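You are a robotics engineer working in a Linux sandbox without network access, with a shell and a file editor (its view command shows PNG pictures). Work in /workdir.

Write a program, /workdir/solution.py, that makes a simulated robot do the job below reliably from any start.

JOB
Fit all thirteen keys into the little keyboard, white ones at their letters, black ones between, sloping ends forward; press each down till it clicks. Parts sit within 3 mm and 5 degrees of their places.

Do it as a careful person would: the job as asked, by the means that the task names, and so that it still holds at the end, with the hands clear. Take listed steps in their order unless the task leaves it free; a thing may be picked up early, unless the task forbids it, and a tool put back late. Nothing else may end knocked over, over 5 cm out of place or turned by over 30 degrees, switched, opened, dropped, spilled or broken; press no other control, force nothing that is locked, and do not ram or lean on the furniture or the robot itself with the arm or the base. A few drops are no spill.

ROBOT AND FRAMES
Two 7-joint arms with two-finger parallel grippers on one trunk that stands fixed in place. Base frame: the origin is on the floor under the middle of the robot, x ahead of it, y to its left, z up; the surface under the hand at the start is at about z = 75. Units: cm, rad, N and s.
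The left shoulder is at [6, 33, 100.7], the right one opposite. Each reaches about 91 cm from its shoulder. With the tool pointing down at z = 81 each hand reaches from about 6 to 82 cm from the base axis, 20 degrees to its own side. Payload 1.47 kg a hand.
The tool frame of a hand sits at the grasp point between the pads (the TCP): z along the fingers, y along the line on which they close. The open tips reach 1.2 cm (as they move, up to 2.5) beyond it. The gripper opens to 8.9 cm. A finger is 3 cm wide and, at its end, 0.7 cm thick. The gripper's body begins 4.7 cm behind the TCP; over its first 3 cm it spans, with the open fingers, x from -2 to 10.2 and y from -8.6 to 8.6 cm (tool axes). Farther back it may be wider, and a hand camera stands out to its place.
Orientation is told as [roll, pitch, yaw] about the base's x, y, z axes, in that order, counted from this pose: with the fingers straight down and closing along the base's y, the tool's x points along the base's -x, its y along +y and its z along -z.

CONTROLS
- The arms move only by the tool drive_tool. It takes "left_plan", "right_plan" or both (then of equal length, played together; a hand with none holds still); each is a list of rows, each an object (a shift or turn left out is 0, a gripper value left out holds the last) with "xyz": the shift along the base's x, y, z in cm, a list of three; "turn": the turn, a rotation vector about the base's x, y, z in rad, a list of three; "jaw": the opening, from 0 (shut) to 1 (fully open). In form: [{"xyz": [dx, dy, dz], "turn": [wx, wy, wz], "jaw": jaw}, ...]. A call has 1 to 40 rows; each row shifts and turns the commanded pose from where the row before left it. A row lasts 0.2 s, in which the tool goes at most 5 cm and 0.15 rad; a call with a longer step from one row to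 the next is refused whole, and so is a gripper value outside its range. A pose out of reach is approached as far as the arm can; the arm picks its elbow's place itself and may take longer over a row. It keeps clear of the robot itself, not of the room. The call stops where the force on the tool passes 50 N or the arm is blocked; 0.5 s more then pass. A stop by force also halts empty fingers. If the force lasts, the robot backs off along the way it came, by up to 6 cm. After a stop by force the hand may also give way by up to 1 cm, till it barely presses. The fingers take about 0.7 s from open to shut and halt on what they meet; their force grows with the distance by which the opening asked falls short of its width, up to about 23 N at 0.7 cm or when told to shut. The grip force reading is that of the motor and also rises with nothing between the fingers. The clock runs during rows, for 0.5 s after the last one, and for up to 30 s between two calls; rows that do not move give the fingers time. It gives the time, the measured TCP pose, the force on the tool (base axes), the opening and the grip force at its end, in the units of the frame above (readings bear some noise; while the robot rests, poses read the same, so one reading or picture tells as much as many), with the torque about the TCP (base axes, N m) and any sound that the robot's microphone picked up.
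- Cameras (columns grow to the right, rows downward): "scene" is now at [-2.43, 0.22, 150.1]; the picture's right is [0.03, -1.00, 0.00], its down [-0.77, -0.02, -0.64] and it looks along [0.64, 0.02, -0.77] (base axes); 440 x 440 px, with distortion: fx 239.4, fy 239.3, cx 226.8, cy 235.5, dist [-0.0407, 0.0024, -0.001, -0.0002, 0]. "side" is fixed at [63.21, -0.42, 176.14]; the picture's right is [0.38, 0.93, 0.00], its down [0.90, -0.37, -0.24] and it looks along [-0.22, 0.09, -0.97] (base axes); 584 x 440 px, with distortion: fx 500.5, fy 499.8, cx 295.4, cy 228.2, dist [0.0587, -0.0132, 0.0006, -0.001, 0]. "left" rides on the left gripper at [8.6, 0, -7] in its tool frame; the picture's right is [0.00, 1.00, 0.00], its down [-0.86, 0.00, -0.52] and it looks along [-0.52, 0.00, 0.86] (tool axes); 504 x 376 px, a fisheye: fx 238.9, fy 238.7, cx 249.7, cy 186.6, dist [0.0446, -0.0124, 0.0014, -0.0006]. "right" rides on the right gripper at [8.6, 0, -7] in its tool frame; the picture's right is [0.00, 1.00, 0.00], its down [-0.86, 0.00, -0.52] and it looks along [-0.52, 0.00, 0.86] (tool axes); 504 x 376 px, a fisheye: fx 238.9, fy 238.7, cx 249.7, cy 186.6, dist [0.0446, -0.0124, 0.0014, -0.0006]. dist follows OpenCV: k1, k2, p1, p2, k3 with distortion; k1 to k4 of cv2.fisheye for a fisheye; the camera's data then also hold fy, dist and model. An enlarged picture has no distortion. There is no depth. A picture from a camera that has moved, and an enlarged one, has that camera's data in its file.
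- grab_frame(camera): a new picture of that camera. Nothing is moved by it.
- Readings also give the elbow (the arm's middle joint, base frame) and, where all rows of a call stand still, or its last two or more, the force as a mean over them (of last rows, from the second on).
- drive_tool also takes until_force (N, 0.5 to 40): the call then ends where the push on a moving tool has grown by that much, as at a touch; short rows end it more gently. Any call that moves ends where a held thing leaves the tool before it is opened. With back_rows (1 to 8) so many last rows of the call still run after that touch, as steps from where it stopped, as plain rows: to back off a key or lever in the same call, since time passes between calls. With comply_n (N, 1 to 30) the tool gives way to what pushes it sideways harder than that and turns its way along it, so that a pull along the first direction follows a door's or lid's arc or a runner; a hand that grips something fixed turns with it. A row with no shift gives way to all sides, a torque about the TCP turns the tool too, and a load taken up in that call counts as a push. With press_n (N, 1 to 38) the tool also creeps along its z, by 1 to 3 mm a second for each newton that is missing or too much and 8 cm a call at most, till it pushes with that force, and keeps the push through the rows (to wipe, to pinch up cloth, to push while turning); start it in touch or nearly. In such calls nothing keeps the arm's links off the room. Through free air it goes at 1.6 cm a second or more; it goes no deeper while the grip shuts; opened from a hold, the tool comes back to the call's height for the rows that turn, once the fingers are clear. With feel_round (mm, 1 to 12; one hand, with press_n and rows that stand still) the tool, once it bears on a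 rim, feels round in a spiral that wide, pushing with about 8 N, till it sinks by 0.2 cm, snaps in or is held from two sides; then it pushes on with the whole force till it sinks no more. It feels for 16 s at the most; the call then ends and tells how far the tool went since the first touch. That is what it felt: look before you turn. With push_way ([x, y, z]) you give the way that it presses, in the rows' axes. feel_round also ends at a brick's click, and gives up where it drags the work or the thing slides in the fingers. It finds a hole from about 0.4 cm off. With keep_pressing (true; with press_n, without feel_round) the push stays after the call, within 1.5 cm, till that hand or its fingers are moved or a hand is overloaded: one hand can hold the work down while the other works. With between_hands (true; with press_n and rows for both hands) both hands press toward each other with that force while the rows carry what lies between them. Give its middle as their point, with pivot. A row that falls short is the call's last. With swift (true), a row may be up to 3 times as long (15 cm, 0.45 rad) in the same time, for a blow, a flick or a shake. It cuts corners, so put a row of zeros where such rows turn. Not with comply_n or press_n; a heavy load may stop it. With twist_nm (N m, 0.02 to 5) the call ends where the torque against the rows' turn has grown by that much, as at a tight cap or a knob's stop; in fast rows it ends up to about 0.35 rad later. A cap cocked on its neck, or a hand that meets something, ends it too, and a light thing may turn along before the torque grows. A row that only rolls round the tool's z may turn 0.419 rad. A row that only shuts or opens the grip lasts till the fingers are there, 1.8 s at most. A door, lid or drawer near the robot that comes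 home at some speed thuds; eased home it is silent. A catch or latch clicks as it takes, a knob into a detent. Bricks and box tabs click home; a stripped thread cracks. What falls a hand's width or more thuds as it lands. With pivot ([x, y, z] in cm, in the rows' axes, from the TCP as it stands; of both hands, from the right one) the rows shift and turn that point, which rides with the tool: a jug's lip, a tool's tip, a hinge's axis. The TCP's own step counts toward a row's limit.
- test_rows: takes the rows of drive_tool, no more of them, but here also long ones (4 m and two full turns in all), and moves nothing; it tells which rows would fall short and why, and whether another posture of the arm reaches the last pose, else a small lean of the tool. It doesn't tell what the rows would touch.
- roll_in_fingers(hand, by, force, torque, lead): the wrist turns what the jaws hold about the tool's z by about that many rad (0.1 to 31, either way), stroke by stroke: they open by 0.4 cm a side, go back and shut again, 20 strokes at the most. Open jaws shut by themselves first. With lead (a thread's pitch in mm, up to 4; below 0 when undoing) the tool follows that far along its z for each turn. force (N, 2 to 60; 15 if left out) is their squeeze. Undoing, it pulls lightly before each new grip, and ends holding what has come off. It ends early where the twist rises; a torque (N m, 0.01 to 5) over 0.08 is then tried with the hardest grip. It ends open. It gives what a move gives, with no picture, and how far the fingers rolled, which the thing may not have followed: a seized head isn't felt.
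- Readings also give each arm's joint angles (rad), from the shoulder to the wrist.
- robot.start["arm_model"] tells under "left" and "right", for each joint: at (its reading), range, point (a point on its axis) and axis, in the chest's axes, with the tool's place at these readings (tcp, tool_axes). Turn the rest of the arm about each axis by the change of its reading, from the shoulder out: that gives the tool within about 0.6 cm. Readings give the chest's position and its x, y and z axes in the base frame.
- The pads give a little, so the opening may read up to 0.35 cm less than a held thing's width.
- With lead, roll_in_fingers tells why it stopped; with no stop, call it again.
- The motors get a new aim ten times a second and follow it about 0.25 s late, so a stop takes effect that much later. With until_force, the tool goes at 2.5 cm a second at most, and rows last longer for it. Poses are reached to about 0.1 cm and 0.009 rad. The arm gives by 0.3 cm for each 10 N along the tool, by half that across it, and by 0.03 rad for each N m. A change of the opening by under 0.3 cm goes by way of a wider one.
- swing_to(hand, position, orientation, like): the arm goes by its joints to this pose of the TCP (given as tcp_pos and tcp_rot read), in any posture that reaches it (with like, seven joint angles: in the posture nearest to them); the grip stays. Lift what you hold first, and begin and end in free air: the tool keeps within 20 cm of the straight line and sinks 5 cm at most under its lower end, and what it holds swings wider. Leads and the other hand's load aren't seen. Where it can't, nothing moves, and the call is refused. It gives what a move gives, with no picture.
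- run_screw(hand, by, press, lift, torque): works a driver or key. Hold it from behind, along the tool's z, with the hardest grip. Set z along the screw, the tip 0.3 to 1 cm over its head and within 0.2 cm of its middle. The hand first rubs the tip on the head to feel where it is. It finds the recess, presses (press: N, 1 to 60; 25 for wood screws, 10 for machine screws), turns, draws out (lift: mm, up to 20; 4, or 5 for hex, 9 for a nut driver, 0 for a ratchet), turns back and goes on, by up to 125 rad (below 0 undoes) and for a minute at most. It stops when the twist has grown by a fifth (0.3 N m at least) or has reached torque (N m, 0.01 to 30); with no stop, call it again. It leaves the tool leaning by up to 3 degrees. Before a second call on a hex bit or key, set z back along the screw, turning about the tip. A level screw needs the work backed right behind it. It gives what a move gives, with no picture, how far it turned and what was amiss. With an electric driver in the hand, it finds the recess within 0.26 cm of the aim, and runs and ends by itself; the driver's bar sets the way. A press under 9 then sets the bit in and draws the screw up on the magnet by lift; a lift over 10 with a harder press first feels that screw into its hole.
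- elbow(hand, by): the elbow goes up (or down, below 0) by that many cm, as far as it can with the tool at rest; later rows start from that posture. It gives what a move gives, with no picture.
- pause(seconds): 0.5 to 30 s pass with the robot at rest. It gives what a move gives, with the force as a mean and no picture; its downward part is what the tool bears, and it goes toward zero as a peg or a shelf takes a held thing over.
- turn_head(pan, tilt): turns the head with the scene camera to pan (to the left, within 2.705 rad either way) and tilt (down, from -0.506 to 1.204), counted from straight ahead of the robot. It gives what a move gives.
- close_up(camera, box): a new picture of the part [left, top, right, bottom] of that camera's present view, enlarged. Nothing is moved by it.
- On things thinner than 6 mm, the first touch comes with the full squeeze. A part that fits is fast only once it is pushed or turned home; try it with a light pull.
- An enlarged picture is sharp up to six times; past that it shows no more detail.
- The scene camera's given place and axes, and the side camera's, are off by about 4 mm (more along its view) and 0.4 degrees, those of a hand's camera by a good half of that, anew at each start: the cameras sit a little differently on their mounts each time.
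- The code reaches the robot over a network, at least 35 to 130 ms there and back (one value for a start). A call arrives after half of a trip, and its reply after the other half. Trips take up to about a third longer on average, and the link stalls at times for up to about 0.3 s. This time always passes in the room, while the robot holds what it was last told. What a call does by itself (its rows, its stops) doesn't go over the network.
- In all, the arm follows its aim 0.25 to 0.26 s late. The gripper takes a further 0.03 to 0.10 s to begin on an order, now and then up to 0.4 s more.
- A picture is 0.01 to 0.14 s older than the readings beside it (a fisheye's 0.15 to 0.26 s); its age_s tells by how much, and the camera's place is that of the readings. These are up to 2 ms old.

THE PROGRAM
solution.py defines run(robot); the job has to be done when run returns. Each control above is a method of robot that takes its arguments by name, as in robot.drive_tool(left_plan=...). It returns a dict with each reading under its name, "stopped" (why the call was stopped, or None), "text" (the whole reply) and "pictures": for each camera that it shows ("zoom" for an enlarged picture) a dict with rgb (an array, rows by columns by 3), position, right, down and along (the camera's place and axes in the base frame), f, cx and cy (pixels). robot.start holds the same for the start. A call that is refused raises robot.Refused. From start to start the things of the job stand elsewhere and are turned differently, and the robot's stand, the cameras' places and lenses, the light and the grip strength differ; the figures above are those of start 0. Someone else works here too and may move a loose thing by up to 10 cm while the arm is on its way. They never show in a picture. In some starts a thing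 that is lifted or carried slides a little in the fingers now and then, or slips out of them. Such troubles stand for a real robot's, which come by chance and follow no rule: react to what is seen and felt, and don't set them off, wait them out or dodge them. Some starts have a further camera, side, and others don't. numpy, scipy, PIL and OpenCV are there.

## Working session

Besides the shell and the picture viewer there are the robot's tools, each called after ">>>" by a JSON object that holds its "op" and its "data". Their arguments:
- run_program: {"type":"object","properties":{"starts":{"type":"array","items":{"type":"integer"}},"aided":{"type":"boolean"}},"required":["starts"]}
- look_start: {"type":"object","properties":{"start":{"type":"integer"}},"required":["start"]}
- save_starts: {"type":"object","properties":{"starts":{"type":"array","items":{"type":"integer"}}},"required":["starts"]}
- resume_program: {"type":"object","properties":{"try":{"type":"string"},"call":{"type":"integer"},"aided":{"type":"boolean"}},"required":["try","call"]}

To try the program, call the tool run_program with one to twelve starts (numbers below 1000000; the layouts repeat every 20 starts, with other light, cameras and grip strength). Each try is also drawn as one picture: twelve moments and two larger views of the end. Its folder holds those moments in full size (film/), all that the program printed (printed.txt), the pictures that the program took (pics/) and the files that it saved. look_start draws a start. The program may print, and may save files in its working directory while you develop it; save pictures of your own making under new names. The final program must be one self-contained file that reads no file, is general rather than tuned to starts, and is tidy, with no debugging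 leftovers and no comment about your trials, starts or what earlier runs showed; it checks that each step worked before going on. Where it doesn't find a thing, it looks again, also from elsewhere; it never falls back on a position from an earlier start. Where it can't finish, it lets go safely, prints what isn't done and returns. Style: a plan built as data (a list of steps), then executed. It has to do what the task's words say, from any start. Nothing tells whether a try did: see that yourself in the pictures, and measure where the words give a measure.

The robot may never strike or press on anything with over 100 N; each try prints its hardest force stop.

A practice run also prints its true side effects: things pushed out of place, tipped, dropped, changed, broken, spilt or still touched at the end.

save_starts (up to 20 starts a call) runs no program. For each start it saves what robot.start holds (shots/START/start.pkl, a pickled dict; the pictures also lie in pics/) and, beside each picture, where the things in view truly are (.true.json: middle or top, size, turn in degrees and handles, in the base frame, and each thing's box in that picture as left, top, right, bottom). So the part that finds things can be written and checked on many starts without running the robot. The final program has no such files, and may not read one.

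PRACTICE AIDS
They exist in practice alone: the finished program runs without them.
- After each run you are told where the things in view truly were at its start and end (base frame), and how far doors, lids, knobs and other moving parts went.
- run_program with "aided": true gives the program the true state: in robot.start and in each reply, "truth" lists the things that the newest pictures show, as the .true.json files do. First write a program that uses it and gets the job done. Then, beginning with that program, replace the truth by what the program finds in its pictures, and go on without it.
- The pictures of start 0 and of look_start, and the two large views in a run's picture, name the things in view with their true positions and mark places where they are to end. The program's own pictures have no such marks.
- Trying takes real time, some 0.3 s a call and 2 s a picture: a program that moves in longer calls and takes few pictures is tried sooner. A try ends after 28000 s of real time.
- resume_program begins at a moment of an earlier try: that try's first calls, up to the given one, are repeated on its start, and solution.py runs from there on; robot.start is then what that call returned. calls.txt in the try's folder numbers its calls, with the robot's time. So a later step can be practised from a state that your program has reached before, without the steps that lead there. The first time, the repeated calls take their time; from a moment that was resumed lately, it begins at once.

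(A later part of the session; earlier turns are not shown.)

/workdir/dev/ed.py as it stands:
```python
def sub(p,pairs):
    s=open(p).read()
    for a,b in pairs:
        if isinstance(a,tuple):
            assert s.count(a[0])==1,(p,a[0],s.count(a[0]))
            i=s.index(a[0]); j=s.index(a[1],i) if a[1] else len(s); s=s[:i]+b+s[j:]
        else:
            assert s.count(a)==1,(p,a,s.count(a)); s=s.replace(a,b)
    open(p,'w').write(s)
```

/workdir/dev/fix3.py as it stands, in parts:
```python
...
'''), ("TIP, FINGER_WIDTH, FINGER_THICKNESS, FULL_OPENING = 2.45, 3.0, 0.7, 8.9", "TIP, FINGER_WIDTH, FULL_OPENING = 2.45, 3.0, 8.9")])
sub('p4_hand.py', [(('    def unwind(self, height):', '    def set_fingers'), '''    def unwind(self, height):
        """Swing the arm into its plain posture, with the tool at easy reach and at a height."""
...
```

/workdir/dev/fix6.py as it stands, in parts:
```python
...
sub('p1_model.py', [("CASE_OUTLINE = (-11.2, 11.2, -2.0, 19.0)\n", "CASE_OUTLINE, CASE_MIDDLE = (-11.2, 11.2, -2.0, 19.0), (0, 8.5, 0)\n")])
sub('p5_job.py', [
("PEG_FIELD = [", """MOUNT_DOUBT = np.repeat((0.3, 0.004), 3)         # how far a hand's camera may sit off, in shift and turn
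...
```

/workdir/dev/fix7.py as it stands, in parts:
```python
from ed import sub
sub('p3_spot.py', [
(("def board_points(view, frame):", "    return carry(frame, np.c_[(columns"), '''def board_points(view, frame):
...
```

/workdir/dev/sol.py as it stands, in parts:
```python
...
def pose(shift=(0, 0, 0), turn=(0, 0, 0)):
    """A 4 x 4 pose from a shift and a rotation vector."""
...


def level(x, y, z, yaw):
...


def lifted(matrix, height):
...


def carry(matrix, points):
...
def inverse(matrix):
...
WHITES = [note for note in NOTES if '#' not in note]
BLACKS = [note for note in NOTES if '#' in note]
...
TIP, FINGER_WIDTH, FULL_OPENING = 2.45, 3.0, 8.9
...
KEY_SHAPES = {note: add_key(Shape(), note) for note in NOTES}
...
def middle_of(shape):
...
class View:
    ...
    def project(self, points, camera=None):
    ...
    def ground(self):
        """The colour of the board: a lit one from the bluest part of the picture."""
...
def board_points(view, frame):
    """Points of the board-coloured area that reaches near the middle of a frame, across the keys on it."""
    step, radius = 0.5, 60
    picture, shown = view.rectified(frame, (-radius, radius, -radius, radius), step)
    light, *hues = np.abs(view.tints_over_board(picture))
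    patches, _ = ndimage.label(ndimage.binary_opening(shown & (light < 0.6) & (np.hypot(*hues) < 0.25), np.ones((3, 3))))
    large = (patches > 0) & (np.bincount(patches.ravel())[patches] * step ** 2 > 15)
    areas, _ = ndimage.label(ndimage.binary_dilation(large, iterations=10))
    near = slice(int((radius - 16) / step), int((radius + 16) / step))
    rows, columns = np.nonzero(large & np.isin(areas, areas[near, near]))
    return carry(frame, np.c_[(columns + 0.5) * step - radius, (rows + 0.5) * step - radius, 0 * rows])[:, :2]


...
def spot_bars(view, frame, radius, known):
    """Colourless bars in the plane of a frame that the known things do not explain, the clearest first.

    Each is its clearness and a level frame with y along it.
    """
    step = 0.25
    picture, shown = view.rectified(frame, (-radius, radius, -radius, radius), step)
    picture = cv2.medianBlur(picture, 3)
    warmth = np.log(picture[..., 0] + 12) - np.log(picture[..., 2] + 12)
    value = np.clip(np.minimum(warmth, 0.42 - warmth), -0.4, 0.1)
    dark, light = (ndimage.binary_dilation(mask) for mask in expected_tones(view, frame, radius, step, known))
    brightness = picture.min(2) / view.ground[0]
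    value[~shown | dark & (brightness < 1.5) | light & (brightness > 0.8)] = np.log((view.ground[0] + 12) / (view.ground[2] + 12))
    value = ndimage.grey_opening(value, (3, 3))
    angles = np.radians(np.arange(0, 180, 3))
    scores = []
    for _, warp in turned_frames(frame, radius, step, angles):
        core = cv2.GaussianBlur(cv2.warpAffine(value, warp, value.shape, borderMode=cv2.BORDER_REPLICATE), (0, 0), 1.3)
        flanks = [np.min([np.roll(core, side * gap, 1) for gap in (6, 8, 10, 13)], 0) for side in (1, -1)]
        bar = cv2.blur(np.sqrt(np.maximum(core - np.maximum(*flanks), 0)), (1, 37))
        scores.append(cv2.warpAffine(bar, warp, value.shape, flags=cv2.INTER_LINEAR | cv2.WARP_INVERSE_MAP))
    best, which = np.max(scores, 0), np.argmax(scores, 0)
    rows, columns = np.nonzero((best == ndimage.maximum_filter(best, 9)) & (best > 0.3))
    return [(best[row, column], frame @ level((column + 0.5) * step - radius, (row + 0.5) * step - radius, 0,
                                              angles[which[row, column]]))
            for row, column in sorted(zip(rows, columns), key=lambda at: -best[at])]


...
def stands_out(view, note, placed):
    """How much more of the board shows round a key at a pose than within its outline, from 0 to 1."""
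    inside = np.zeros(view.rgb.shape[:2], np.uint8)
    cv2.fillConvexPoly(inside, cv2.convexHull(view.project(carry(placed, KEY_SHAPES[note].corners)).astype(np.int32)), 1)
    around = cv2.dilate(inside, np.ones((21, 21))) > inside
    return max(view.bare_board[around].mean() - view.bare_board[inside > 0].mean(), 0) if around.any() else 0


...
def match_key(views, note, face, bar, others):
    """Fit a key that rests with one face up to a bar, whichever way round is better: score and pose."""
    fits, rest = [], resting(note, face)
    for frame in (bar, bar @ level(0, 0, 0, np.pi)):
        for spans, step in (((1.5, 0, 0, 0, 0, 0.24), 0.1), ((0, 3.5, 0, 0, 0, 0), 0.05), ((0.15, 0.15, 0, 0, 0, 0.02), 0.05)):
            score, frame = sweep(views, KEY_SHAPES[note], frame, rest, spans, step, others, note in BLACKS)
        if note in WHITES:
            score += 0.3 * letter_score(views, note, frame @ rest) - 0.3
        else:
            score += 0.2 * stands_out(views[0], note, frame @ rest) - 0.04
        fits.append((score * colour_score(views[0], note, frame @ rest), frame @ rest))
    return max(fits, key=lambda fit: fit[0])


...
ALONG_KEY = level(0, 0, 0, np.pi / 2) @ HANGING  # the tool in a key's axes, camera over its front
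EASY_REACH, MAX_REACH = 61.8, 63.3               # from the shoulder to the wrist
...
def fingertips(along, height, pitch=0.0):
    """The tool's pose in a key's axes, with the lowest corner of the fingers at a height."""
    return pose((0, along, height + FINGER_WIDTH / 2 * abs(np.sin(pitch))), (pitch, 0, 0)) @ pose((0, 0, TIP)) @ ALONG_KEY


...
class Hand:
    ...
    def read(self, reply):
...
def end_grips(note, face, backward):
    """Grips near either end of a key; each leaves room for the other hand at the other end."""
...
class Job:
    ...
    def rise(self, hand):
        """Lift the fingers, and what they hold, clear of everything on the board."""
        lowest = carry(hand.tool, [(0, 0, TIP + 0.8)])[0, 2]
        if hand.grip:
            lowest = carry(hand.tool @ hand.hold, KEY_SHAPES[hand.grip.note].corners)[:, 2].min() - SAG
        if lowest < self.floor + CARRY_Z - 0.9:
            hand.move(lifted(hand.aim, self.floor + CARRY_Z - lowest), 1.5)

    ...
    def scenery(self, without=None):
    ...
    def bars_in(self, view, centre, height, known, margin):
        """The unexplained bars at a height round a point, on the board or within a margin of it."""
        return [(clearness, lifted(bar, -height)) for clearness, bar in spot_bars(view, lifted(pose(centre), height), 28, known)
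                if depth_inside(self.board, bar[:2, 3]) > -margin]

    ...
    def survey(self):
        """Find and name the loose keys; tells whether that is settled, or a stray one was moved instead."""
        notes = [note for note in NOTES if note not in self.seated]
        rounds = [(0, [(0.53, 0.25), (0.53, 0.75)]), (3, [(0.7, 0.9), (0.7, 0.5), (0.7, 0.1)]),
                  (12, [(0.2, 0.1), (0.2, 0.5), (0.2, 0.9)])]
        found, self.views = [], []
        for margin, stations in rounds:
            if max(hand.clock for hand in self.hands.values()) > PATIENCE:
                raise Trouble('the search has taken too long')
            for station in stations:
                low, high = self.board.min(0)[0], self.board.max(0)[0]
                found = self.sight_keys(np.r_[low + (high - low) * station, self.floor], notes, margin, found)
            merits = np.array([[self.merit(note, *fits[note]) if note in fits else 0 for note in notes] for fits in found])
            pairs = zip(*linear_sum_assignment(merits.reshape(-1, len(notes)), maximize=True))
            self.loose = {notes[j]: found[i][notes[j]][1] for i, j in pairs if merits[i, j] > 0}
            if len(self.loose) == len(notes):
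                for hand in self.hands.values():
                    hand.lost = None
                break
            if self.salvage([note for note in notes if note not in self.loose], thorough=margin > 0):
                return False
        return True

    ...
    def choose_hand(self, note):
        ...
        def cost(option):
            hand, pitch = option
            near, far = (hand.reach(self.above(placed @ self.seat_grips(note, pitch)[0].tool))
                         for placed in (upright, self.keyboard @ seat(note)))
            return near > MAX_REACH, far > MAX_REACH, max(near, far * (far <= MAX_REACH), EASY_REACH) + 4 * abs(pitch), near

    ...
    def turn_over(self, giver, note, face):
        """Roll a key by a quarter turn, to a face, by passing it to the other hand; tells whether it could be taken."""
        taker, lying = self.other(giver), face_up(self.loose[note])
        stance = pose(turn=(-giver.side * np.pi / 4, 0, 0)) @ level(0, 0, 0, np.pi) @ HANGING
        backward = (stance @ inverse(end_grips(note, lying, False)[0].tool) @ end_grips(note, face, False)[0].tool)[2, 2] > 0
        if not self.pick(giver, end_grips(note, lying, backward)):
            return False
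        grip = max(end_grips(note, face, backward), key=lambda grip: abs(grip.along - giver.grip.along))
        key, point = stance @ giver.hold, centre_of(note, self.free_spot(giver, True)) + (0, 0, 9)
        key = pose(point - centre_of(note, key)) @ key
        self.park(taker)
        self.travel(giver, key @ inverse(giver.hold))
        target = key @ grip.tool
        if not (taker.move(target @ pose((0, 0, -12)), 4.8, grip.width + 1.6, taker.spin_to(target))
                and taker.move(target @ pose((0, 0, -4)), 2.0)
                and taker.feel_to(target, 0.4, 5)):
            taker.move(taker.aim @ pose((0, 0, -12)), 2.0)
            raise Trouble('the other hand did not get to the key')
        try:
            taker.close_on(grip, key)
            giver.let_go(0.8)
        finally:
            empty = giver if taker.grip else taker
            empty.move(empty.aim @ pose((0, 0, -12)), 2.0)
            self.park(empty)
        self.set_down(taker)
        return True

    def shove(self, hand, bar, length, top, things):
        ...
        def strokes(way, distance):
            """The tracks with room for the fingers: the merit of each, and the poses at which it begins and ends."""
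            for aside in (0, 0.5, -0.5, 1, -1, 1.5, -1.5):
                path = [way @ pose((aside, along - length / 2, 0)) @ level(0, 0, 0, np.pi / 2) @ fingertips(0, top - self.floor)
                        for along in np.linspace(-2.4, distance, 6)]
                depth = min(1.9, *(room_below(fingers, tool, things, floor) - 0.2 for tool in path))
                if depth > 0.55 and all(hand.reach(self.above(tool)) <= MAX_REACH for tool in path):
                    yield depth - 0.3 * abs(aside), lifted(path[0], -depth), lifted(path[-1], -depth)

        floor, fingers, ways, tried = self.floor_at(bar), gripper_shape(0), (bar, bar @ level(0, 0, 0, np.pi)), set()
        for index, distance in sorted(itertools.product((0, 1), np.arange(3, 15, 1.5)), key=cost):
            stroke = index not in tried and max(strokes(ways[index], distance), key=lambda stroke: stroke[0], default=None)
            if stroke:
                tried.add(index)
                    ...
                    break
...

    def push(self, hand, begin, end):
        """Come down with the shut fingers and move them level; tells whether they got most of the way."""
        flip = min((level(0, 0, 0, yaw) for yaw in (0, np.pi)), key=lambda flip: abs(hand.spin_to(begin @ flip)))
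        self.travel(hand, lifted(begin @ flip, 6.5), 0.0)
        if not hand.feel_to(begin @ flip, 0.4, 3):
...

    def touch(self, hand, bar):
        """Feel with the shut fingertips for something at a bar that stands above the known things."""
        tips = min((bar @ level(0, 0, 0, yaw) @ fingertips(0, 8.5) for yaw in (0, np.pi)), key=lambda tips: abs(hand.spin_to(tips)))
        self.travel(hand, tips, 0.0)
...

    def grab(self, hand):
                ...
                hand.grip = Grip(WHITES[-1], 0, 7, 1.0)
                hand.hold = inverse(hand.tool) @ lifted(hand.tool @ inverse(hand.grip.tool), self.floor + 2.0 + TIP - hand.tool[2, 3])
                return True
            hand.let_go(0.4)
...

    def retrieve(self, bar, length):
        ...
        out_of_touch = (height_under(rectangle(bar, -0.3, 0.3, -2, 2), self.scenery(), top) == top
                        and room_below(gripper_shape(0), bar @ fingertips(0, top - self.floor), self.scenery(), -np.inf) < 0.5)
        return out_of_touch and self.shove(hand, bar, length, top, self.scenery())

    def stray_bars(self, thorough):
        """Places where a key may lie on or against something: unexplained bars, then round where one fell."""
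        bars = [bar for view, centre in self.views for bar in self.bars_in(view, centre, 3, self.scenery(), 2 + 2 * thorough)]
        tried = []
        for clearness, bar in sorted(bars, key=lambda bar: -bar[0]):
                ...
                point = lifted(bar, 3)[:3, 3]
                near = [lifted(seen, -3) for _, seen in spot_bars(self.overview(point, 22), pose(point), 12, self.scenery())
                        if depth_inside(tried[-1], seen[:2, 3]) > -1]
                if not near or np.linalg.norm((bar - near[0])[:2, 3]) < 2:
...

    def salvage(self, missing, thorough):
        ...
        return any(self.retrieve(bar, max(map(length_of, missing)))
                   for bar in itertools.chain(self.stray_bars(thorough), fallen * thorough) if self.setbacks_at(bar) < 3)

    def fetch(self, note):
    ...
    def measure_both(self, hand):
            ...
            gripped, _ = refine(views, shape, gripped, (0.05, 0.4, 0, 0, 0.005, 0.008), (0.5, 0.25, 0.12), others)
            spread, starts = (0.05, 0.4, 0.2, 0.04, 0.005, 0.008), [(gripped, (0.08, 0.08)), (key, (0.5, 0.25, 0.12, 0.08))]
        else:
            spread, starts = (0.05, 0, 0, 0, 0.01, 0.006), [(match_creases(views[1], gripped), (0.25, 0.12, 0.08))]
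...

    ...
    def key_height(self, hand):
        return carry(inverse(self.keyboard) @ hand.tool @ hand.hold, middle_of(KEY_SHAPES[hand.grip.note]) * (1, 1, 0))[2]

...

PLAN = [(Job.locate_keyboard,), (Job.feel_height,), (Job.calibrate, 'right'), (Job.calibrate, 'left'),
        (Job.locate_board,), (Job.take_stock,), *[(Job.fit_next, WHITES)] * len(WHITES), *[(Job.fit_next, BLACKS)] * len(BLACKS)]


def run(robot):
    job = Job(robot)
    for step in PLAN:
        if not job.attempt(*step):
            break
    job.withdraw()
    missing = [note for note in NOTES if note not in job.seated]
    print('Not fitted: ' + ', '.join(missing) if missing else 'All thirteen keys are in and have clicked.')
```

```bash
cd /workdir/dev && cp sol.py before_wrap.py && python3 - <<'EOF'
from ed import sub
sub('p3_spot.py', [
("ndimage.label(ndimage.binary_opening(shown & (light < 0.6) & (np.hypot(*hues) < 0.25), np.ones((3, 3))))",
 "ndimage.label(ndimage.binary_opening(shown & (light < 0.6) & (np.hypot(*hues) < 0.25),\n                                                      np.ones((3, 3))))"),
("(brightness > 0.8)] = np.log((view.ground[0] + 12) / (view.ground[2] + 12))",
 "(brightness > 0.8)] = np.log(\n        (view.ground[0] + 12) / (view.ground[2] + 12))"),
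("cv2.fillConvexPoly(inside, cv2.convexHull(view.project(carry(placed, KEY_SHAPES[note].corners)).astype(np.int32)), 1)",
 "cv2.fillConvexPoly(inside,\n                       cv2.convexHull(view.project(carry(placed, KEY_SHAPES[note].corners)).astype(np.int32)), 1)"),
("((0, 3.5, 0, 0, 0, 0), 0.05), ((0.15,", "((0, 3.5, 0, 0, 0, 0), 0.05),\n                            ((0.15,"),
])
sub('p4_hand.py', [
("return pose((0, along, height + FINGER_WIDTH / 2 * abs(np.sin(pitch))), (pitch, 0, 0)) @ pose((0, 0, TIP)) @ ALONG_KEY",
 "return (pose((0, along, height + FINGER_WIDTH / 2 * abs(np.sin(pitch))), (pitch, 0, 0))\n            @ pose((0, 0, TIP)) @ ALONG_KEY)"),
])
sub('p5_job.py', [
("lifted(bar, -height)) for clearness, bar in spot_bars", "lifted(bar, -height))\n                for clearness, bar in spot_bars"),
("else 0 for note in notes] for fits in found])", "else 0 for note in notes]\n                               for fits in found])"),
("return near > MAX_REACH, far > MAX_REACH, max(near, far * (far <= MAX_REACH), EASY_REACH) + 4 * abs(pitch), near",
 "return (near > MAX_REACH, far > MAX_REACH,\n                    max(near, far * (far <= MAX_REACH), EASY_REACH) + 4 * abs(pitch), near)"),
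("[0].tool) @ end_grips(note, face, False)[0].tool)[2, 2] > 0", "[0].tool)\n                    @ end_grips(note, face, False)[0].tool)[2, 2] > 0"),
("""@ level(0, 0, 0, np.pi / 2) @ fingertips(0, top - self.floor)
                        for along in""", """@ level(0, 0, 0, np.pi / 2)
                        @ fingertips(0, top - self.floor) for along in"""),
("max(strokes(ways[index], distance), key=lambda", "max(strokes(ways[index], distance),\n                                                key=lambda"),
("for yaw in (0, np.pi)), key=lambda tips:", "for yaw in (0, np.pi)),\n                   key=lambda tips:"),
("inverse(hand.grip.tool), self.floor + 2.0", "inverse(hand.grip.tool),\n                                                        self.floor + 2.0"),
("bar @ fingertips(0, top - self.floor), self.scenery(), -np.inf)", "bar @ fingertips(0, top - self.floor),\n                                       self.scenery(), -np.inf)"),
("[bar for view, centre in self.views for bar in", "[bar for view, centre in self.views\n                for bar in"),
("near = [lifted(seen, -3) for _, seen in", "near = [lifted(seen, -3)\n                        for _, seen in"),
("fallen * thorough) if self.setbacks_at", "fallen * thorough)\n                   if self.setbacks_at"),
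("0.008), [(gripped, (0.08, 0.08)), (key,", "0.008), [(gripped, (0.08, 0.08)),\n                                                                    (key,"),
("hand.tool @ hand.hold, middle_of(KEY_SHAPES[hand.grip.note]) * (1, 1, 0))[2]", "hand.tool @ hand.hold,\n                     middle_of(KEY_SHAPES[hand.grip.note]) * (1, 1, 0))[2]"),
("""PLAN = [(Job.locate_keyboard,), (Job.feel_height,), (Job.calibrate, 'right'), (Job.calibrate, 'left'),
        (Job.locate_board,), (Job.take_stock,), *[(Job.fit_next, WHITES)] * len(WHITES), *[(Job.fit_next, BLACKS)] * len(BLACKS)]
""", """PLAN = [
    (Job.locate_keyboard,),
    (Job.feel_height,),
    (Job.calibrate, 'right'),
    (Job.calibrate, 'left'),
    (Job.locate_board,),
    (Job.take_stock,),
    *[(Job.fit_next, WHITES)] * len(WHITES),
    *[(Job.fit_next, BLACKS)] * len(BLACKS),
]
"""),
])
EOF
./build.sh && python3 -c "
import ast
print('same AST:', ast.dump(ast.parse(open('sol.py').read()))==ast.dump(ast.parse(open('before_wrap.py').read())))" && python3 unused.py && cp sol.py ../solution.py && cp sol.py sol_024.py && wc -l ../solution.py
```

```text
same AST: True
once: []
max line 120
[]
1575 ../solution.py
```

>>> {"op": "run_program", "data": {"starts": [153,154,155,156,157,158,159,160,161,162,163,164]}}

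```text
start 153: the program ran to its end; ended at 489 s after 310 calls; force stops 0; side effects: none; picture: runs/024_start153/film.png
truly, at the start (base frame, cm): little keyboard middle [39.8, -7.0, 77.8], turned -90.0 degrees; long piano key middle [33.6, -34.0, 76.7], turned -86.0 degrees; long piano key middle [33.6, 14.5, 76.7], turned -93.0 degrees; long piano key middle [33.6, -23.0, 76.7], turned -88.0 degrees; long piano key middle [29.8, 25.3, 76.7], turned 96.0 degrees; long piano key middle [33.6, -39.5, 76.7], turned -92.0 degrees; long piano key middle [33.6, 9.0, 76.7], turned -92.0 degrees; long piano key middle [33.6, 20.0, 76.7], turned -89.0 degrees; long piano key middle [33.6, -28.5, 76.7], turned -93.0 degrees; short piano key middle [48.5, 20.0, 77.2], turned -85.0 degrees; short piano key middle [48.5, -24.5, 77.2], turned -94.0 degrees; short piano key middle [48.5, 10.5, 77.2], turned -96.0 degrees; short piano key middle [48.5, -29.5, 77.2], turned -87.0 degrees; short piano key middle [48.5, -34.5, 77.2], turned -92.0 degrees; work board middle [39.3, -7.0, 75.4], turned -90.0 degrees; tumbler middle [66.0, -35.0, 79.6], turned -90.0 degrees
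truly, at the end (base frame, cm): little keyboard middle [39.8, -7.0, 77.8], turned -90.0 degrees; long piano key middle [38.3, 1.2, 78.8], turned -90.0 degrees; long piano key middle [38.3, -1.1, 78.8], turned -90.0 degrees; long piano key middle [38.3, -3.5, 78.8], turned -90.0 degrees; long piano key middle [38.3, -5.8, 78.8], turned -90.0 degrees; long piano key middle [38.3, -8.2, 78.8], turned -90.0 degrees; long piano key middle [38.3, -10.5, 78.8], turned -90.0 degrees; long piano key middle [38.3, -12.9, 78.8], turned -90.0 degrees; long piano key middle [38.3, -15.2, 78.8], turned -90.0 degrees; short piano key middle [40.8, 0.3, 79.4], turned -90.0 degrees; short piano key middle [40.8, -6.7, 79.4], turned -90.0 degrees; short piano key middle [40.8, -2.5, 79.4], turned -90.0 degrees; short piano key middle [40.8, -9.4, 79.4], turned -90.0 degrees; short piano key middle [40.8, -12.0, 79.4], turned -90.0 degrees; highest b key middle [55.7, 53.7, 81.0], turned to -0.0 degrees (shut 0.0, open 3.0); top c key middle [56.5, 51.6, 81.0], turned to -0.0 degrees (shut 0.0, open 3.0)
truly, parts that move: highest b key turns from 0 (shut) to 3 (open) degrees: -0 at the start, -0 to -0 on the way, -0 at the end; top c key turns from 0 (shut) to 3 (open) degrees: -0 at the start, -0 to -0 on the way, -0 at the end
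All thirteen keys are in and have clicked.

start 154: the program ran to its end; ended at 477 s after 312 calls; force stops 0; side effects: none; picture: runs/024_start154/film.png
truly, at the start (base frame, cm): little keyboard middle [44.8, -12.0, 77.8], turned -90.0 degrees; long piano key middle [38.6, -39.0, 76.7], turned -86.0 degrees; long piano key middle [38.6, 9.5, 76.7], turned -93.0 degrees; long piano key middle [38.6, -28.0, 76.7], turned -88.0 degrees; long piano key middle [38.6, 20.5, 76.7], turned -87.0 degrees; long piano key middle [38.6, -44.5, 76.7], turned -92.0 degrees; long piano key middle [38.6, 4.0, 76.7], turned -92.0 degrees; long piano key middle [38.6, 15.0, 76.7], turned -89.0 degrees; long piano key middle [38.6, -33.5, 76.7], turned -93.0 degrees; short piano key middle [53.5, 15.0, 77.2], turned -85.0 degrees; short piano key middle [53.5, -29.5, 77.2], turned -94.0 degrees; short piano key middle [53.5, 5.5, 77.2], turned -96.0 degrees; short piano key middle [53.5, -34.5, 77.2], turned -87.0 degrees; short piano key middle [53.5, -39.5, 77.2], turned -92.0 degrees; work board middle [44.3, -12.0, 75.4], turned -90.0 degrees
truly, at the end (base frame, cm): little keyboard middle [44.8, -12.0, 77.8], turned -90.0 degrees; long piano key middle [43.3, -3.8, 78.8], turned -90.0 degrees; long piano key middle [43.3, -6.1, 78.8], turned -90.0 degrees; long piano key middle [43.3, -8.5, 78.8], turned -90.0 degrees; long piano key middle [43.3, -10.8, 78.8], turned -90.0 degrees; long piano key middle [43.3, -13.2, 78.8], turned -90.0 degrees; long piano key middle [43.3, -15.5, 78.8], turned -90.0 degrees; long piano key middle [43.3, -17.9, 78.8], turned -90.0 degrees; long piano key middle [43.3, -20.2, 78.8], turned -90.0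 degrees; short piano key middle [45.8, -4.7, 79.4], turned -90.0 degrees; short piano key middle [45.8, -11.7, 79.4], turned -90.0 degrees; short piano key middle [45.8, -7.5, 79.4], turned -90.0 degrees; short piano key middle [45.8, -14.4, 79.4], turned -90.0 degrees; short piano key middle [45.8, -17.1, 79.4], turned -90.0 degrees; highest b key middle [60.7, 48.7, 81.0], turned to -0.0 degrees (shut 0.0, open 3.0); highest a key middle [60.7, 51.2, 81.0], turned to -0.0 degrees (shut 0.0, open 3.0)
truly, parts that move: highest b key turns from 0 (shut) to 3 (open) degrees: -0 at the start, -0 to -0 on the way, -0 at the end; highest a key turns from 0 (shut) to 3 (open) degrees: -0 at the start, -0 to -0 on the way, -0 at the end; top c key turns from 0 (shut) to 3 (open) degrees: -0 at the start, -0 to -0 on the way, -0 at the end
All thirteen keys are in and have clicked.

start 155: the program ran to its end; ended at 497 s after 306 calls; force stops 0; side effects: none; picture: runs/024_start155/film.png
truly, at the start (base frame, cm): little keyboard middle [59.8, -7.0, 77.8], turned -90.0 degrees; long piano key middle [53.6, -34.0, 76.7], turned -86.0 degrees; long piano key middle [53.6, 14.5, 76.7], turned -93.0 degrees; long piano key middle [53.6, -23.0, 76.7], turned -88.0 degrees; long piano key middle [53.6, 25.5, 76.7], turned -87.0 degrees; long piano key middle [53.6, -39.5, 76.7], turned -92.0 degrees; long piano key middle [53.6, 9.0, 76.7], turned -92.0 degrees; long piano key middle [53.6, 20.0, 76.7], turned -89.0 degrees; long piano key middle [52.7, -29.1, 76.7], turned -91.0 degrees; short piano key middle [69.1, 21.3, 77.2], turned 101.0 degrees; short piano key middle [70.0, -23.7, 77.2], turned 131.0 degrees; short piano key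 middle [68.5, 10.5, 77.2], turned -96.0 degrees; short piano key middle [68.5, -29.5, 77.2], turned -87.0 degrees; short piano key middle [68.5, -34.5, 77.2], turned -92.0 degrees; work board middle [59.3, -7.0, 75.4], turned -90.0 degrees
truly, at the end (base frame, cm): little keyboard middle [59.8, -7.0, 77.8], turned -90.0 degrees; long piano key middle [58.3, 1.2, 78.8], turned -90.0 degrees; long piano key middle [58.3, -1.1, 78.8], turned -90.0 degrees; long piano key middle [58.3, -3.5, 78.8], turned -90.0 degrees; long piano key middle [58.3, -5.8, 78.8], turned -90.0 degrees; long piano key middle [58.3, -8.2, 78.8], turned -90.0 degrees; long piano key middle [58.3, -10.5, 78.8], turned -90.0 degrees; long piano key middle [58.3, -12.9, 78.8], turned -90.0 degrees; long piano key middle [58.3, -15.2, 78.8], turned -90.0 degrees; short piano key middle [60.8, 0.3, 79.4], turned -90.0 degrees; short piano key middle [60.8, -6.7, 79.4], turned -90.0 degrees; short piano key middle [60.8, -2.5, 79.4], turned -90.0 degrees; short piano key middle [60.8, -9.4, 79.4], turned -90.0 degrees; short piano key middle [60.8, -12.1, 79.4], turned -90.0 degrees
truly, parts that move: top c key turns from 0 (shut) to 3 (open) degrees: -0 at the start, -0 to -0 on the way, -0 at the end
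All thirteen keys are in and have clicked.

start 156: the program ran to its end; ended at 506 s after 326 calls; force stops 0; side effects: none; picture: runs/024_start156/film.png
truly, at the start (base frame, cm): little keyboard middle [49.8, -2.0, 77.8], turned -90.0 degrees; long piano key middle [43.6, -29.0, 76.7], turned -86.0 degrees; long piano key middle [43.6, 19.5, 76.7], turned -93.0 degrees; long piano key middle [42.1, -18.9, 76.7], turned 87.0 degrees; long piano key middle [43.6, 30.5, 76.7], turned -87.0 degrees; long piano key middle [43.6, -34.5, 76.7], turned -92.0 degrees; long piano key middle [43.6, 14.0, 76.7], turned -92.0 degrees; long piano key middle [43.6, 25.0, 76.7], turned -89.0 degrees; long piano key middle [43.6, -23.5, 76.7], turned -93.0 degrees; short piano key middle [58.5, 25.0, 77.2], turned -85.0 degrees; short piano key middle [58.5, -19.5, 77.2], turned -94.0 degrees; short piano key middle [58.5, 17.4, 77.2], turned -95.0 degrees; short piano key middle [58.5, -24.5, 77.2], turned -87.0 degrees; short piano key middle [58.5, -29.5, 77.2], turned -92.0 degrees; work board middle [49.3, -2.0, 75.4], turned -90.0 degrees; headphone lead middle [76.5, 6.6, 76.0]
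truly, at the end (base frame, cm): little keyboard middle [49.8, -2.0, 77.8], turned -90.0 degrees; long piano key middle [48.3, 6.2, 78.8], turned -90.0 degrees; long piano key middle [48.3, 3.9, 78.8], turned -90.0 degrees; long piano key middle [48.3, 1.5, 78.8], turned -90.0 degrees; long piano key middle [48.3, -0.8, 78.8], turned -90.0 degrees; long piano key middle [48.3, -3.2, 78.8], turned -90.0 degrees; long piano key middle [48.3, -5.5, 78.8], turned -90.0 degrees; long piano key middle [48.3, -7.9, 78.8], turned -90.0 degrees; long piano key middle [48.3, -10.2, 78.8], turned -90.0 degrees; short piano key middle [50.8, 5.3, 79.4], turned -90.0 degrees; short piano key middle [50.8, -1.7, 79.4], turned -90.0 degrees; short piano key middle [50.8, 2.5, 79.4], turned -90.0 degrees; short piano key middle [50.8, -4.4, 79.4], turned -90.0 degrees; short piano key middle [50.8, -7.1, 79.4], turned -90.0 degrees; highest b key middle [65.7, 58.7, 81.0], turned to -0.0 degrees (shut 0.0, open 3.0); top c key middle [66.5, 56.6, 81.0], turned to -0.0 degrees (shut 0.0, open 3.0)
truly, parts that move: highest b key turns from 0 (shut) to 3 (open) degrees: -0 at the start, -0 to -0 on the way, -0 at the end; top c key turns from 0 (shut) to 3 (open) degrees: -0 at the start, -0 to -0 on the way, -0 at the end
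All thirteen keys are in and have clicked.

start 157: the program ran to its end; ended at 638 s after 372 calls; force stops 0; side effects: none; picture: runs/024_start157/film.png
truly, at the start (base frame, cm): little keyboard middle [44.8, 8.0, 77.8], turned -90.0 degrees; long piano key middle [38.6, -19.0, 76.7], turned -86.0 degrees; long piano key middle [38.6, 29.5, 76.7], turned -93.0 degrees; long piano key middle [38.6, -8.0, 76.7], turned -88.0 degrees; long piano key middle [38.6, 40.5, 76.7], turned -87.0 degrees; long piano key middle [38.6, -24.5, 76.7], turned -92.0 degrees; long piano key middle [38.6, 24.0, 76.7], turned -92.0 degrees; long piano key middle [38.6, 35.0, 76.7], turned -89.0 degrees; long piano key middle [38.6, -13.5, 76.7], turned -93.0 degrees; short piano key middle [53.5, 35.0, 77.2], turned -85.0 degrees; short piano key middle [54.5, -8.0, 77.2], turned -118.0 degrees; short piano key middle [53.7, 27.4, 77.2], turned 176.0 degrees; short piano key middle [53.5, -14.5, 77.2], turned -87.0 degrees; short piano key middle [53.5, -19.5, 77.2], turned -92.0 degrees; usb stick middle [67.5, 49.5, 75.4], turned -20.0 degrees; work board middle [44.3, 8.0, 75.4], turned -90.0 degrees
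truly, at the end (base frame, cm): little keyboard middle [44.8, 8.0, 77.8], turned -90.0 degrees; long piano key middle [43.3, 16.2, 78.8], turned -90.0 degrees; long piano key middle [43.3, 13.9, 78.8], turned -90.0 degrees; long piano key middle [43.3, 11.5, 78.8], turned -90.0 degrees; long piano key middle [43.3, 9.2, 78.8], turned -90.0 degrees; long piano key middle [43.3, 6.8, 78.8], turned -90.0 degrees; long piano key middle [43.3, 4.5, 78.8], turned -90.0 degrees; long piano key middle [43.3, 2.1, 78.8], turned -90.0 degrees; long piano key middle [43.3, -0.2, 78.8], turned -90.0 degrees; short piano key middle [45.8, 15.3, 79.4], turned -90.0 degrees; short piano key middle [45.8, 8.3, 79.4], turned -90.0 degrees; short piano key middle [45.8, 12.5, 79.4], turned -90.0 degrees; short piano key middle [45.8, 5.6, 79.4], turned -91.0 degrees; short piano key middle [45.8, 3.0, 79.4], turned -90.0 degrees; top c key middle [61.5, 66.6, 81.0], turned to -0.0 degrees (shut 0.0, open 3.0); highest b key middle [60.7, 68.7, 81.0], turned to -0.0 degrees (shut 0.0, open 3.0)
truly, parts that move: top c key turns from 0 (shut) to 3 (open) degrees: -0 at the start, -0 to -0 on the way, -0 at the end; highest b key turns from 0 (shut) to 3 (open) degrees: -0 at the start, -0 to -0 on the way, -0 at the end
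All thirteen keys are in and have clicked.

start 158: the program ran to its end; ended at 492 s after 311 calls; force stops 0; side effects: none; picture: runs/024_start158/film.png
truly, at the start (base frame, cm): little keyboard middle [49.8, 3.0, 77.8], turned -90.0 degrees; long piano key middle [43.6, -24.0, 76.7], turned -86.0 degrees; long piano key middle [43.6, 24.5, 76.7], turned -93.0 degrees; long piano key middle [43.6, -13.0, 76.7], turned -88.0 degrees; long piano key middle [43.6, 35.5, 76.7], turned -87.0 degrees; long piano key middle [43.6, -29.5, 76.7], turned -92.0 degrees; long piano key middle [43.6, 19.0, 76.7], turned -92.0 degrees; long piano key middle [43.6, 30.0, 76.7], turned -89.0 degrees; long piano key middle [43.6, -18.5, 76.7], turned -93.0 degrees; short piano key middle [58.5, 29.0, 77.2], turned -14.0 degrees; short piano key middle [58.5, -14.5, 77.2], turned -94.0 degrees; short piano key middle [58.5, 20.5, 77.2], turned -96.0 degrees; short piano key middle [58.5, -19.5, 77.2], turned -87.0 degrees; short piano key middle [58.5, -24.5, 77.2], turned -92.0 degrees; work board middle [49.3, 3.0, 75.4], turned -90.0 degrees
truly, at the end (base frame, cm): little keyboard middle [49.8, 3.0, 77.8], turned -90.0 degrees; long piano key middle [48.3, 11.2, 78.8], turned -90.0 degrees; long piano key middle [48.3, 8.9, 78.8], turned -90.0 degrees; long piano key middle [48.3, 6.5, 78.8], turned -90.0 degrees; long piano key middle [48.3, 4.2, 78.8], turned -90.0 degrees; long piano key middle [48.3, 1.8, 78.8], turned -90.0 degrees; long piano key middle [48.3, -0.5, 78.8], turned -90.0 degrees; long piano key middle [48.3, -2.9, 78.8], turned -90.0 degrees; long piano key middle [48.3, -5.2, 78.8], turned -90.0 degrees; short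 piano key middle [50.8, 10.3, 79.4], turned -90.0 degrees; short piano key middle [50.8, 3.3, 79.4], turned -90.0 degrees; short piano key middle [50.8, 7.5, 79.4], turned -90.0 degrees; short piano key middle [50.8, 0.7, 79.4], turned -90.0 degrees; short piano key middle [50.8, -2.0, 79.4], turned -90.0 degrees; top c key middle [66.5, 61.6, 81.0], turned to -0.0 degrees (shut 0.0, open 3.0); highest b key middle [65.7, 63.7, 81.0], turned to -0.0 degrees (shut 0.0, open 3.0)
truly, parts that move: top c key turns from 0 (shut) to 3 (open) degrees: -0 at the start, -0 to -0 on the way, -0 at the end; highest b key turns from 0 (shut) to 3 (open) degrees: -0 at the start, -0 to -0 on the way, -0 at the end
All thirteen keys are in and have clicked.

start 159: the program ran to its end; ended at 568 s after 313 calls; force stops 0; side effects: none; picture: runs/024_start159/film.png
truly, at the start (base frame, cm): little keyboard middle [58.8, -1.7, 77.8], turned 90.0 degrees; long piano key middle [48.6, -29.0, 76.7], turned -86.0 degrees; long piano key middle [48.6, 19.5, 76.7], turned -93.0 degrees; long piano key middle [48.6, -18.0, 76.7], turned -88.0 degrees; long piano key middle [48.5, 32.0, 76.7], turned -104.0 degrees; long piano key middle [48.6, -34.5, 76.7], turned -92.0 degrees; long piano key middle [48.6, 14.0, 76.7], turned -92.0 degrees; long piano key middle [48.6, 25.0, 76.7], turned -89.0 degrees; long piano key middle [48.6, -23.5, 76.7], turned -93.0 degrees; short piano key middle [63.5, 25.0, 77.2], turned -85.0 degrees; short piano key middle [63.5, -19.5, 77.2], turned -94.0 degrees; short piano key middle [63.5, 15.5, 77.2], turned -96.0 degrees; short piano key middle [63.5, -24.5, 77.2], turned -87.0 degrees; short piano key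 middle [63.5, -29.5, 77.2], turned -92.0 degrees; work board middle [54.3, -2.0, 75.4], turned -90.0 degrees
truly, at the end (base frame, cm): little keyboard middle [58.8, -1.7, 77.8], turned 90.0 degrees; long piano key middle [60.4, -9.9, 78.8], turned 91.0 degrees; long piano key middle [60.4, -7.6, 78.8], turned 91.0 degrees; long piano key middle [60.3, -5.2, 78.8], turned 90.0 degrees; long piano key middle [60.3, -2.9, 78.8], turned 90.0 degrees; long piano key middle [60.3, -0.5, 78.8], turned 91.0 degrees; long piano key middle [60.3, 1.8, 78.8], turned 90.0 degrees; long piano key middle [60.3, 4.2, 78.8], turned 90.0 degrees; long piano key middle [60.3, 6.5, 78.8], turned 90.0 degrees; short piano key middle [57.8, 3.3, 79.4], turned 90.0 degrees; short piano key middle [57.9, -2.1, 79.4], turned 90.0 degrees; short piano key middle [57.8, 0.6, 79.4], turned 90.0 degrees; short piano key middle [57.9, -6.2, 79.4], turned 90.0 degrees; short piano key middle [57.9, -9.0, 79.4], turned 90.0 degrees; highest b key middle [70.7, 58.7, 81.0], turned to -0.0 degrees (shut 0.0, open 3.0); top c key middle [71.5, 56.6, 81.0], turned to -0.0 degrees (shut 0.0, open 3.0)
truly, parts that move: highest b key turns from 0 (shut) to 3 (open) degrees: -0 at the start, -0 to -0 on the way, -0 at the end; top c key turns from 0 (shut) to 3 (open) degrees: -0 at the start, -0 to -0 on the way, -0 at the end
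All thirteen keys are in and have clicked.

start 160: the program ran to its end; ended at 565 s after 356 calls; force stops 0; side effects: none; picture: runs/024_start160/film.png
truly, at the start (base frame, cm): little keyboard middle [49.8, 3.0, 77.8], turned -90.0 degrees; long piano key middle [43.6, -24.0, 76.7], turned -86.0 degrees; long piano key middle [43.6, 24.5, 76.7], turned -93.0 degrees; long piano key middle [43.6, -13.0, 76.7], turned -88.0 degrees; long piano key middle [45.2, 35.7, 76.7], turned 96.0 degrees; long piano key middle [43.6, -29.5, 76.7], turned -92.0 degrees; long piano key middle [43.6, 19.0, 76.7], turned -92.0 degrees; long piano key middle [43.6, 30.0, 76.7], turned -89.0 degrees; long piano key middle [43.6, -18.5, 76.7], turned -93.0 degrees; short piano key middle [58.5, 30.0, 77.2], turned -85.0 degrees; short piano key middle [58.5, -14.5, 77.2], turned -94.0 degrees; short piano key middle [58.5, 20.5, 77.2], turned -96.0 degrees; short piano key middle [58.5, -19.5, 77.2], turned -87.0 degrees; short piano key middle [58.5, -24.5, 77.2], turned -92.0 degrees; work board middle [49.3, 3.0, 75.4], turned -90.0 degrees
truly, at the end (base frame, cm): little keyboard middle [49.8, 3.0, 77.8], turned -90.0 degrees; long piano key middle [48.3, 11.2, 78.8], turned -90.0 degrees; long piano key middle [48.3, 8.9, 78.8], turned -90.0 degrees; long piano key middle [48.3, 6.5, 78.8], turned -90.0 degrees; long piano key middle [48.3, 4.2, 78.8], turned -90.0 degrees; long piano key middle [48.3, 1.8, 78.8], turned -90.0 degrees; long piano key middle [48.3, -0.5, 78.8], turned -90.0 degrees; long piano key middle [48.3, -2.9, 78.8], turned -90.0 degrees; long piano key middle [48.3, -5.2, 78.8], turned -90.0 degrees; short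 piano key middle [50.8, 10.3, 79.4], turned -90.0 degrees; short piano key middle [50.8, 3.3, 79.4], turned -90.0 degrees; short piano key middle [50.8, 7.5, 79.4], turned -90.0 degrees; short piano key middle [50.8, 0.6, 79.4], turned -90.0 degrees; short piano key middle [50.8, -2.1, 79.4], turned -90.0 degrees; top c key middle [66.5, 61.6, 81.0], turned to -0.0 degrees (shut 0.0, open 3.0); highest b key middle [65.7, 63.7, 81.0], turned to -0.0 degrees (shut 0.0, open 3.0)
truly, parts that move: top c key turns from 0 (shut) to 3 (open) degrees: -0 at the start, -0 to -0 on the way, -0 at the end; highest b key turns from 0 (shut) to 3 (open) degrees: -0 at the start, -0 to -0 on the way, -0 at the end
fit_next: the fingers did not close on the key
All thirteen keys are in and have clicked.

start 161: the program ran to its end; ended at 520 s after 331 calls; force stops 0; side effects: none; picture: runs/024_start161/film.png
truly, at the start (base frame, cm): little keyboard middle [49.8, 3.0, 77.8], turned -90.0 degrees; long piano key middle [43.6, -24.0, 76.7], turned -86.0 degrees; long piano key middle [44.3, 26.3, 76.7], turned 91.0 degrees; long piano key middle [43.6, -13.0, 76.7], turned -88.0 degrees; long piano key middle [43.6, 35.5, 76.7], turned -87.0 degrees; long piano key middle [43.6, -29.5, 76.7], turned -92.0 degrees; long piano key middle [43.6, 19.0, 76.7], turned -92.0 degrees; long piano key middle [43.6, 30.0, 76.7], turned -89.0 degrees; long piano key middle [43.6, -18.5, 76.7], turned -93.0 degrees; short piano key middle [58.5, 30.0, 77.2], turned -85.0 degrees; short piano key middle [58.5, -14.5, 77.2], turned -94.0 degrees; short piano key middle [58.5, 20.5, 77.2], turned -96.0 degrees; short piano key middle [58.5, -19.5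, 77.2], turned -87.0 degrees; short piano key middle [58.5, -24.5, 77.2], turned -92.0 degrees; work board middle [49.3, 3.0, 75.4], turned -90.0 degrees; tumbler middle [76.0, -25.0, 79.6], turned -90.0 degrees
truly, at the end (base frame, cm): little keyboard middle [49.8, 3.0, 77.8], turned -90.0 degrees; long piano key middle [48.3, 11.2, 78.8], turned -90.0 degrees; long piano key middle [48.3, 8.9, 78.8], turned -90.0 degrees; long piano key middle [48.3, 6.5, 78.8], turned -90.0 degrees; long piano key middle [48.3, 4.2, 78.8], turned -90.0 degrees; long piano key middle [48.3, 1.8, 78.8], turned -90.0 degrees; long piano key middle [48.3, -0.5, 78.8], turned -90.0 degrees; long piano key middle [48.3, -2.9, 78.8], turned -90.0 degrees; long piano key middle [48.3, -5.2, 78.8], turned -90.0 degrees; short piano key middle [50.8, 10.3, 79.4], turned -90.0 degrees; short piano key middle [50.8, 3.3, 79.4], turned -90.0 degrees; short piano key middle [50.8, 7.5, 79.4], turned -90.0 degrees; short piano key middle [50.8, 0.7, 79.4], turned -90.0 degrees; short piano key middle [50.8, -2.0, 79.4], turned -90.0 degrees; top c key middle [66.5, 61.6, 81.0], turned to -0.0 degrees (shut 0.0, open 3.0); highest b key middle [65.7, 63.7, 81.0], turned to -0.0 degrees (shut 0.0, open 3.0)
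truly, parts that move: top c key turns from 0 (shut) to 3 (open) degrees: -0 at the start, -0 to -0 on the way, -0 at the end; highest b key turns from 0 (shut) to 3 (open) degrees: -0 at the start, -0 to -0 on the way, -0 at the end
fit_next: the key slipped out of the fingers
All thirteen keys are in and have clicked.

start 162: the program ran to its end; ended at 539 s after 338 calls; force stops 0; side effects: none; picture: runs/024_start162/film.png
truly, at the start (base frame, cm): little keyboard middle [44.8, -7.0, 77.8], turned -90.0 degrees; long piano key middle [38.6, -34.0, 76.7], turned -86.0 degrees; long piano key middle [38.6, 14.5, 76.7], turned -93.0 degrees; long piano key middle [38.6, -23.0, 76.7], turned -88.0 degrees; long piano key middle [38.6, 25.5, 76.7], turned -87.0 degrees; long piano key middle [38.6, -39.5, 76.7], turned -92.0 degrees; long piano key middle [37.5, 9.8, 76.7], turned 86.0 degrees; long piano key middle [38.6, 20.0, 76.7], turned -89.0 degrees; long piano key middle [38.6, -28.5, 76.7], turned -93.0 degrees; short piano key middle [53.5, 20.0, 77.2], turned -85.0 degrees; short piano key middle [53.5, -24.5, 77.2], turned -94.0 degrees; short piano key middle [53.5, 10.5, 77.2], turned -96.0 degrees; short piano key middle [53.5, -29.5, 77.2], turned -87.0 degrees; short piano key middle [54.8, -34.0, 77.2], turned 83.0 degrees; work board middle [44.3, -7.0, 75.4], turned -90.0 degrees; tumbler middle [71.0, -35.0, 79.6], turned -90.0 degrees
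truly, at the end (base frame, cm): little keyboard middle [44.8, -7.0, 77.8], turned -90.0 degrees; long piano key middle [43.3, 1.2, 78.8], turned -90.0 degrees; long piano key middle [43.3, -1.1, 78.8], turned -90.0 degrees; long piano key middle [43.3, -3.5, 78.8], turned -90.0 degrees; long piano key middle [43.3, -5.8, 78.8], turned -90.0 degrees; long piano key middle [43.3, -8.2, 78.8], turned -90.0 degrees; long piano key middle [43.3, -10.5, 78.8], turned -90.0 degrees; long piano key middle [43.3, -12.9, 78.8], turned -90.0 degrees; long piano key middle [43.3, -15.2, 78.8], turned -90.0 degrees; short piano key middle [45.8, 0.3, 79.4], turned -90.0 degrees; short piano key middle [45.8, -6.7, 79.4], turned -90.0 degrees; short piano key middle [45.8, -2.5, 79.4], turned -90.0 degrees; short piano key middle [45.8, -9.4, 79.4], turned -90.0 degrees; short piano key middle [45.8, -12.0, 79.4], turned -90.0 degrees; highest b key middle [60.7, 53.7, 81.0], turned to -0.0 degrees (shut 0.0, open 3.0); top c key middle [61.5, 51.6, 81.0], turned to -0.0 degrees (shut 0.0, open 3.0)
truly, parts that move: highest b key turns from 0 (shut) to 3 (open) degrees: -0 at the start, -0 to -0 on the way, -0 at the end; top c key turns from 0 (shut) to 3 (open) degrees: -0 at the start, -0 to -0 on the way, -0 at the end
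fit_next: the key slipped out of the fingers
All thirteen keys are in and have clicked.

start 163: the program ran to its end; ended at 503 s after 313 calls; force stops 0; side effects: none; picture: runs/024_start163/film.png
truly, at the start (base frame, cm): little keyboard middle [54.8, -2.0, 77.8], turned -90.0 degrees; long piano key middle [48.6, -29.0, 76.7], turned -86.0 degrees; long piano key middle [48.6, 19.5, 76.7], turned -93.0 degrees; long piano key middle [48.6, -18.0, 76.7], turned -88.0 degrees; long piano key middle [51.8, 32.5, 76.7], turned -64.0 degrees; long piano key middle [48.6, -34.5, 76.7], turned -92.0 degrees; long piano key middle [48.6, 14.0, 76.7], turned -92.0 degrees; long piano key middle [48.6, 25.0, 76.7], turned -89.0 degrees; long piano key middle [48.6, -23.5, 76.7], turned -93.0 degrees; short piano key middle [63.5, 25.0, 77.2], turned -85.0 degrees; short piano key middle [63.5, -19.5, 77.2], turned -94.0 degrees; short piano key middle [63.5, 15.5, 77.2], turned -96.0 degrees; short piano key middle [63.5, -24.5, 77.2], turned -87.0 degrees; short piano key middle [63.5, -29.5, 77.2], turned -92.0 degrees; work board middle [54.3, -2.0, 75.4], turned -90.0 degrees
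truly, at the end (base frame, cm): little keyboard middle [54.8, -2.0, 77.8], turned -90.0 degrees; long piano key middle [53.3, 6.2, 78.8], turned -90.0 degrees; long piano key middle [53.3, 3.9, 78.8], turned -90.0 degrees; long piano key middle [53.3, 1.5, 78.8], turned -90.0 degrees; long piano key middle [53.3, -0.8, 78.8], turned -90.0 degrees; long piano key middle [53.3, -3.2, 78.8], turned -90.0 degrees; long piano key middle [53.3, -5.5, 78.8], turned -90.0 degrees; long piano key middle [53.3, -7.9, 78.8], turned -90.0 degrees; long piano key middle [53.3, -10.2, 78.8], turned -90.0 degrees; short piano key middle [55.8, 5.3, 79.4], turned -90.0 degrees; short piano key middle [55.8, -1.7, 79.4], turned -90.0 degrees; short piano key middle [55.8, 2.5, 79.4], turned -90.0 degrees; short piano key middle [55.8, -4.4, 79.4], turned -90.0 degrees; short piano key middle [55.8, -7.1, 79.4], turned -90.0 degrees; highest b key middle [70.7, 58.7, 81.0], turned to -0.0 degrees (shut 0.0, open 3.0); top c key middle [71.5, 56.6, 81.0], turned to -0.0 degrees (shut 0.0, open 3.0)
truly, parts that move: highest b key turns from 0 (shut) to 3 (open) degrees: -0 at the start, -0 to -0 on the way, -0 at the end; top c key turns from 0 (shut) to 3 (open) degrees: -0 at the start, -0 to -0 on the way, -0 at the end
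All thirteen keys are in and have clicked.

start 164: the program ran to its end; ended at 518 s after 315 calls; force stops 0; side effects: none; picture: runs/024_start164/film.png
truly, at the start (base frame, cm): little keyboard middle [54.8, -7.0, 77.8], turned -90.0 degrees; long piano key middle [48.6, -34.0, 76.7], turned -86.0 degrees; long piano key middle [48.6, 14.5, 76.7], turned -93.0 degrees; long piano key middle [48.6, -23.0, 76.7], turned -88.0 degrees; long piano key middle [51.8, 27.5, 76.7], turned 55.0 degrees; long piano key middle [48.6, -39.5, 76.7], turned -92.0 degrees; long piano key middle [48.6, 9.0, 76.7], turned -92.0 degrees; long piano key middle [48.6, 20.0, 76.7], turned -89.0 degrees; long piano key middle [48.6, -28.5, 76.7], turned -93.0 degrees; short piano key middle [63.5, 20.0, 77.2], turned -85.0 degrees; short piano key middle [63.5, -24.5, 77.2], turned -94.0 degrees; short piano key middle [63.5, 10.5, 77.2], turned -96.0 degrees; short piano key middle [63.5, -29.5, 77.2], turned -87.0 degrees; short piano key middle [63.5, -34.5, 77.2], turned -92.0 degrees; work board middle [54.3, -7.0, 75.4], turned -90.0 degrees
truly, at the end (base frame, cm): little keyboard middle [54.8, -7.0, 77.8], turned -90.0 degrees; long piano key middle [53.3, 1.2, 78.8], turned -90.0 degrees; long piano key middle [53.3, -1.1, 78.8], turned -90.0 degrees; long piano key middle [53.3, -3.5, 78.8], turned -90.0 degrees; long piano key middle [53.3, -5.8, 78.8], turned -90.0 degrees; long piano key middle [53.3, -8.2, 78.8], turned -90.0 degrees; long piano key middle [53.3, -10.5, 78.8], turned -90.0 degrees; long piano key middle [53.3, -12.9, 78.8], turned -90.0 degrees; long piano key middle [53.3, -15.2, 78.8], turned -90.0 degrees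; short piano key middle [55.8, 0.3, 79.4], turned -90.0 degrees; short piano key middle [55.8, -6.7, 79.4], turned -90.0 degrees; short piano key middle [55.8, -2.5, 79.4], turned -90.0 degrees; short piano key middle [55.8, -9.4, 79.4], turned -90.0 degrees; short piano key middle [55.8, -12.1, 79.4], turned -90.0 degrees; highest b key middle [70.7, 53.7, 81.0], turned to -0.0 degrees (shut 0.0, open 3.0); top c key middle [71.5, 51.6, 81.0], turned to -0.0 degrees (shut 0.0, open 3.0)
truly, parts that move: highest b key turns from 0 (shut) to 3 (open) degrees: -0 at the start, -0 to -0 on the way, -0 at the end; top c key turns from 0 (shut) to 3 (open) degrees: -0 at the start, -0 to -0 on the way, -0 at the end
All thirteen keys are in and have clicked.
```

```bash
cd /workdir && cmp solution.py runs/024_start164/solution.py && echo identical && python3 -c "
import cv2,glob,numpy as np
rows=[]
for s in (160,161,162):
    fs=sorted(glob.glob(f'runs/024_start{s}/film/*.png'))
    ims=[]
    for f in fs:
        im=cv2.imread(f); c=im[180:270,205:435]
        c=cv2.resize(c,(460,180),interpolation=cv2.INTER_CUBIC); c=np.clip(c*1.4,0,255).astype(np.uint8)
        cv2.putText(c,f'{s} '+f.split('_')[-1][:-4],(5,18),0,0.6,(0,255,255),2); ims.append(c)
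    rows+= [np.hstack(ims[i:i+4]) for i in (0,4,8)]
cv2.imwrite('view/a.png',np.vstack(rows))
"
```

```text
identical
```

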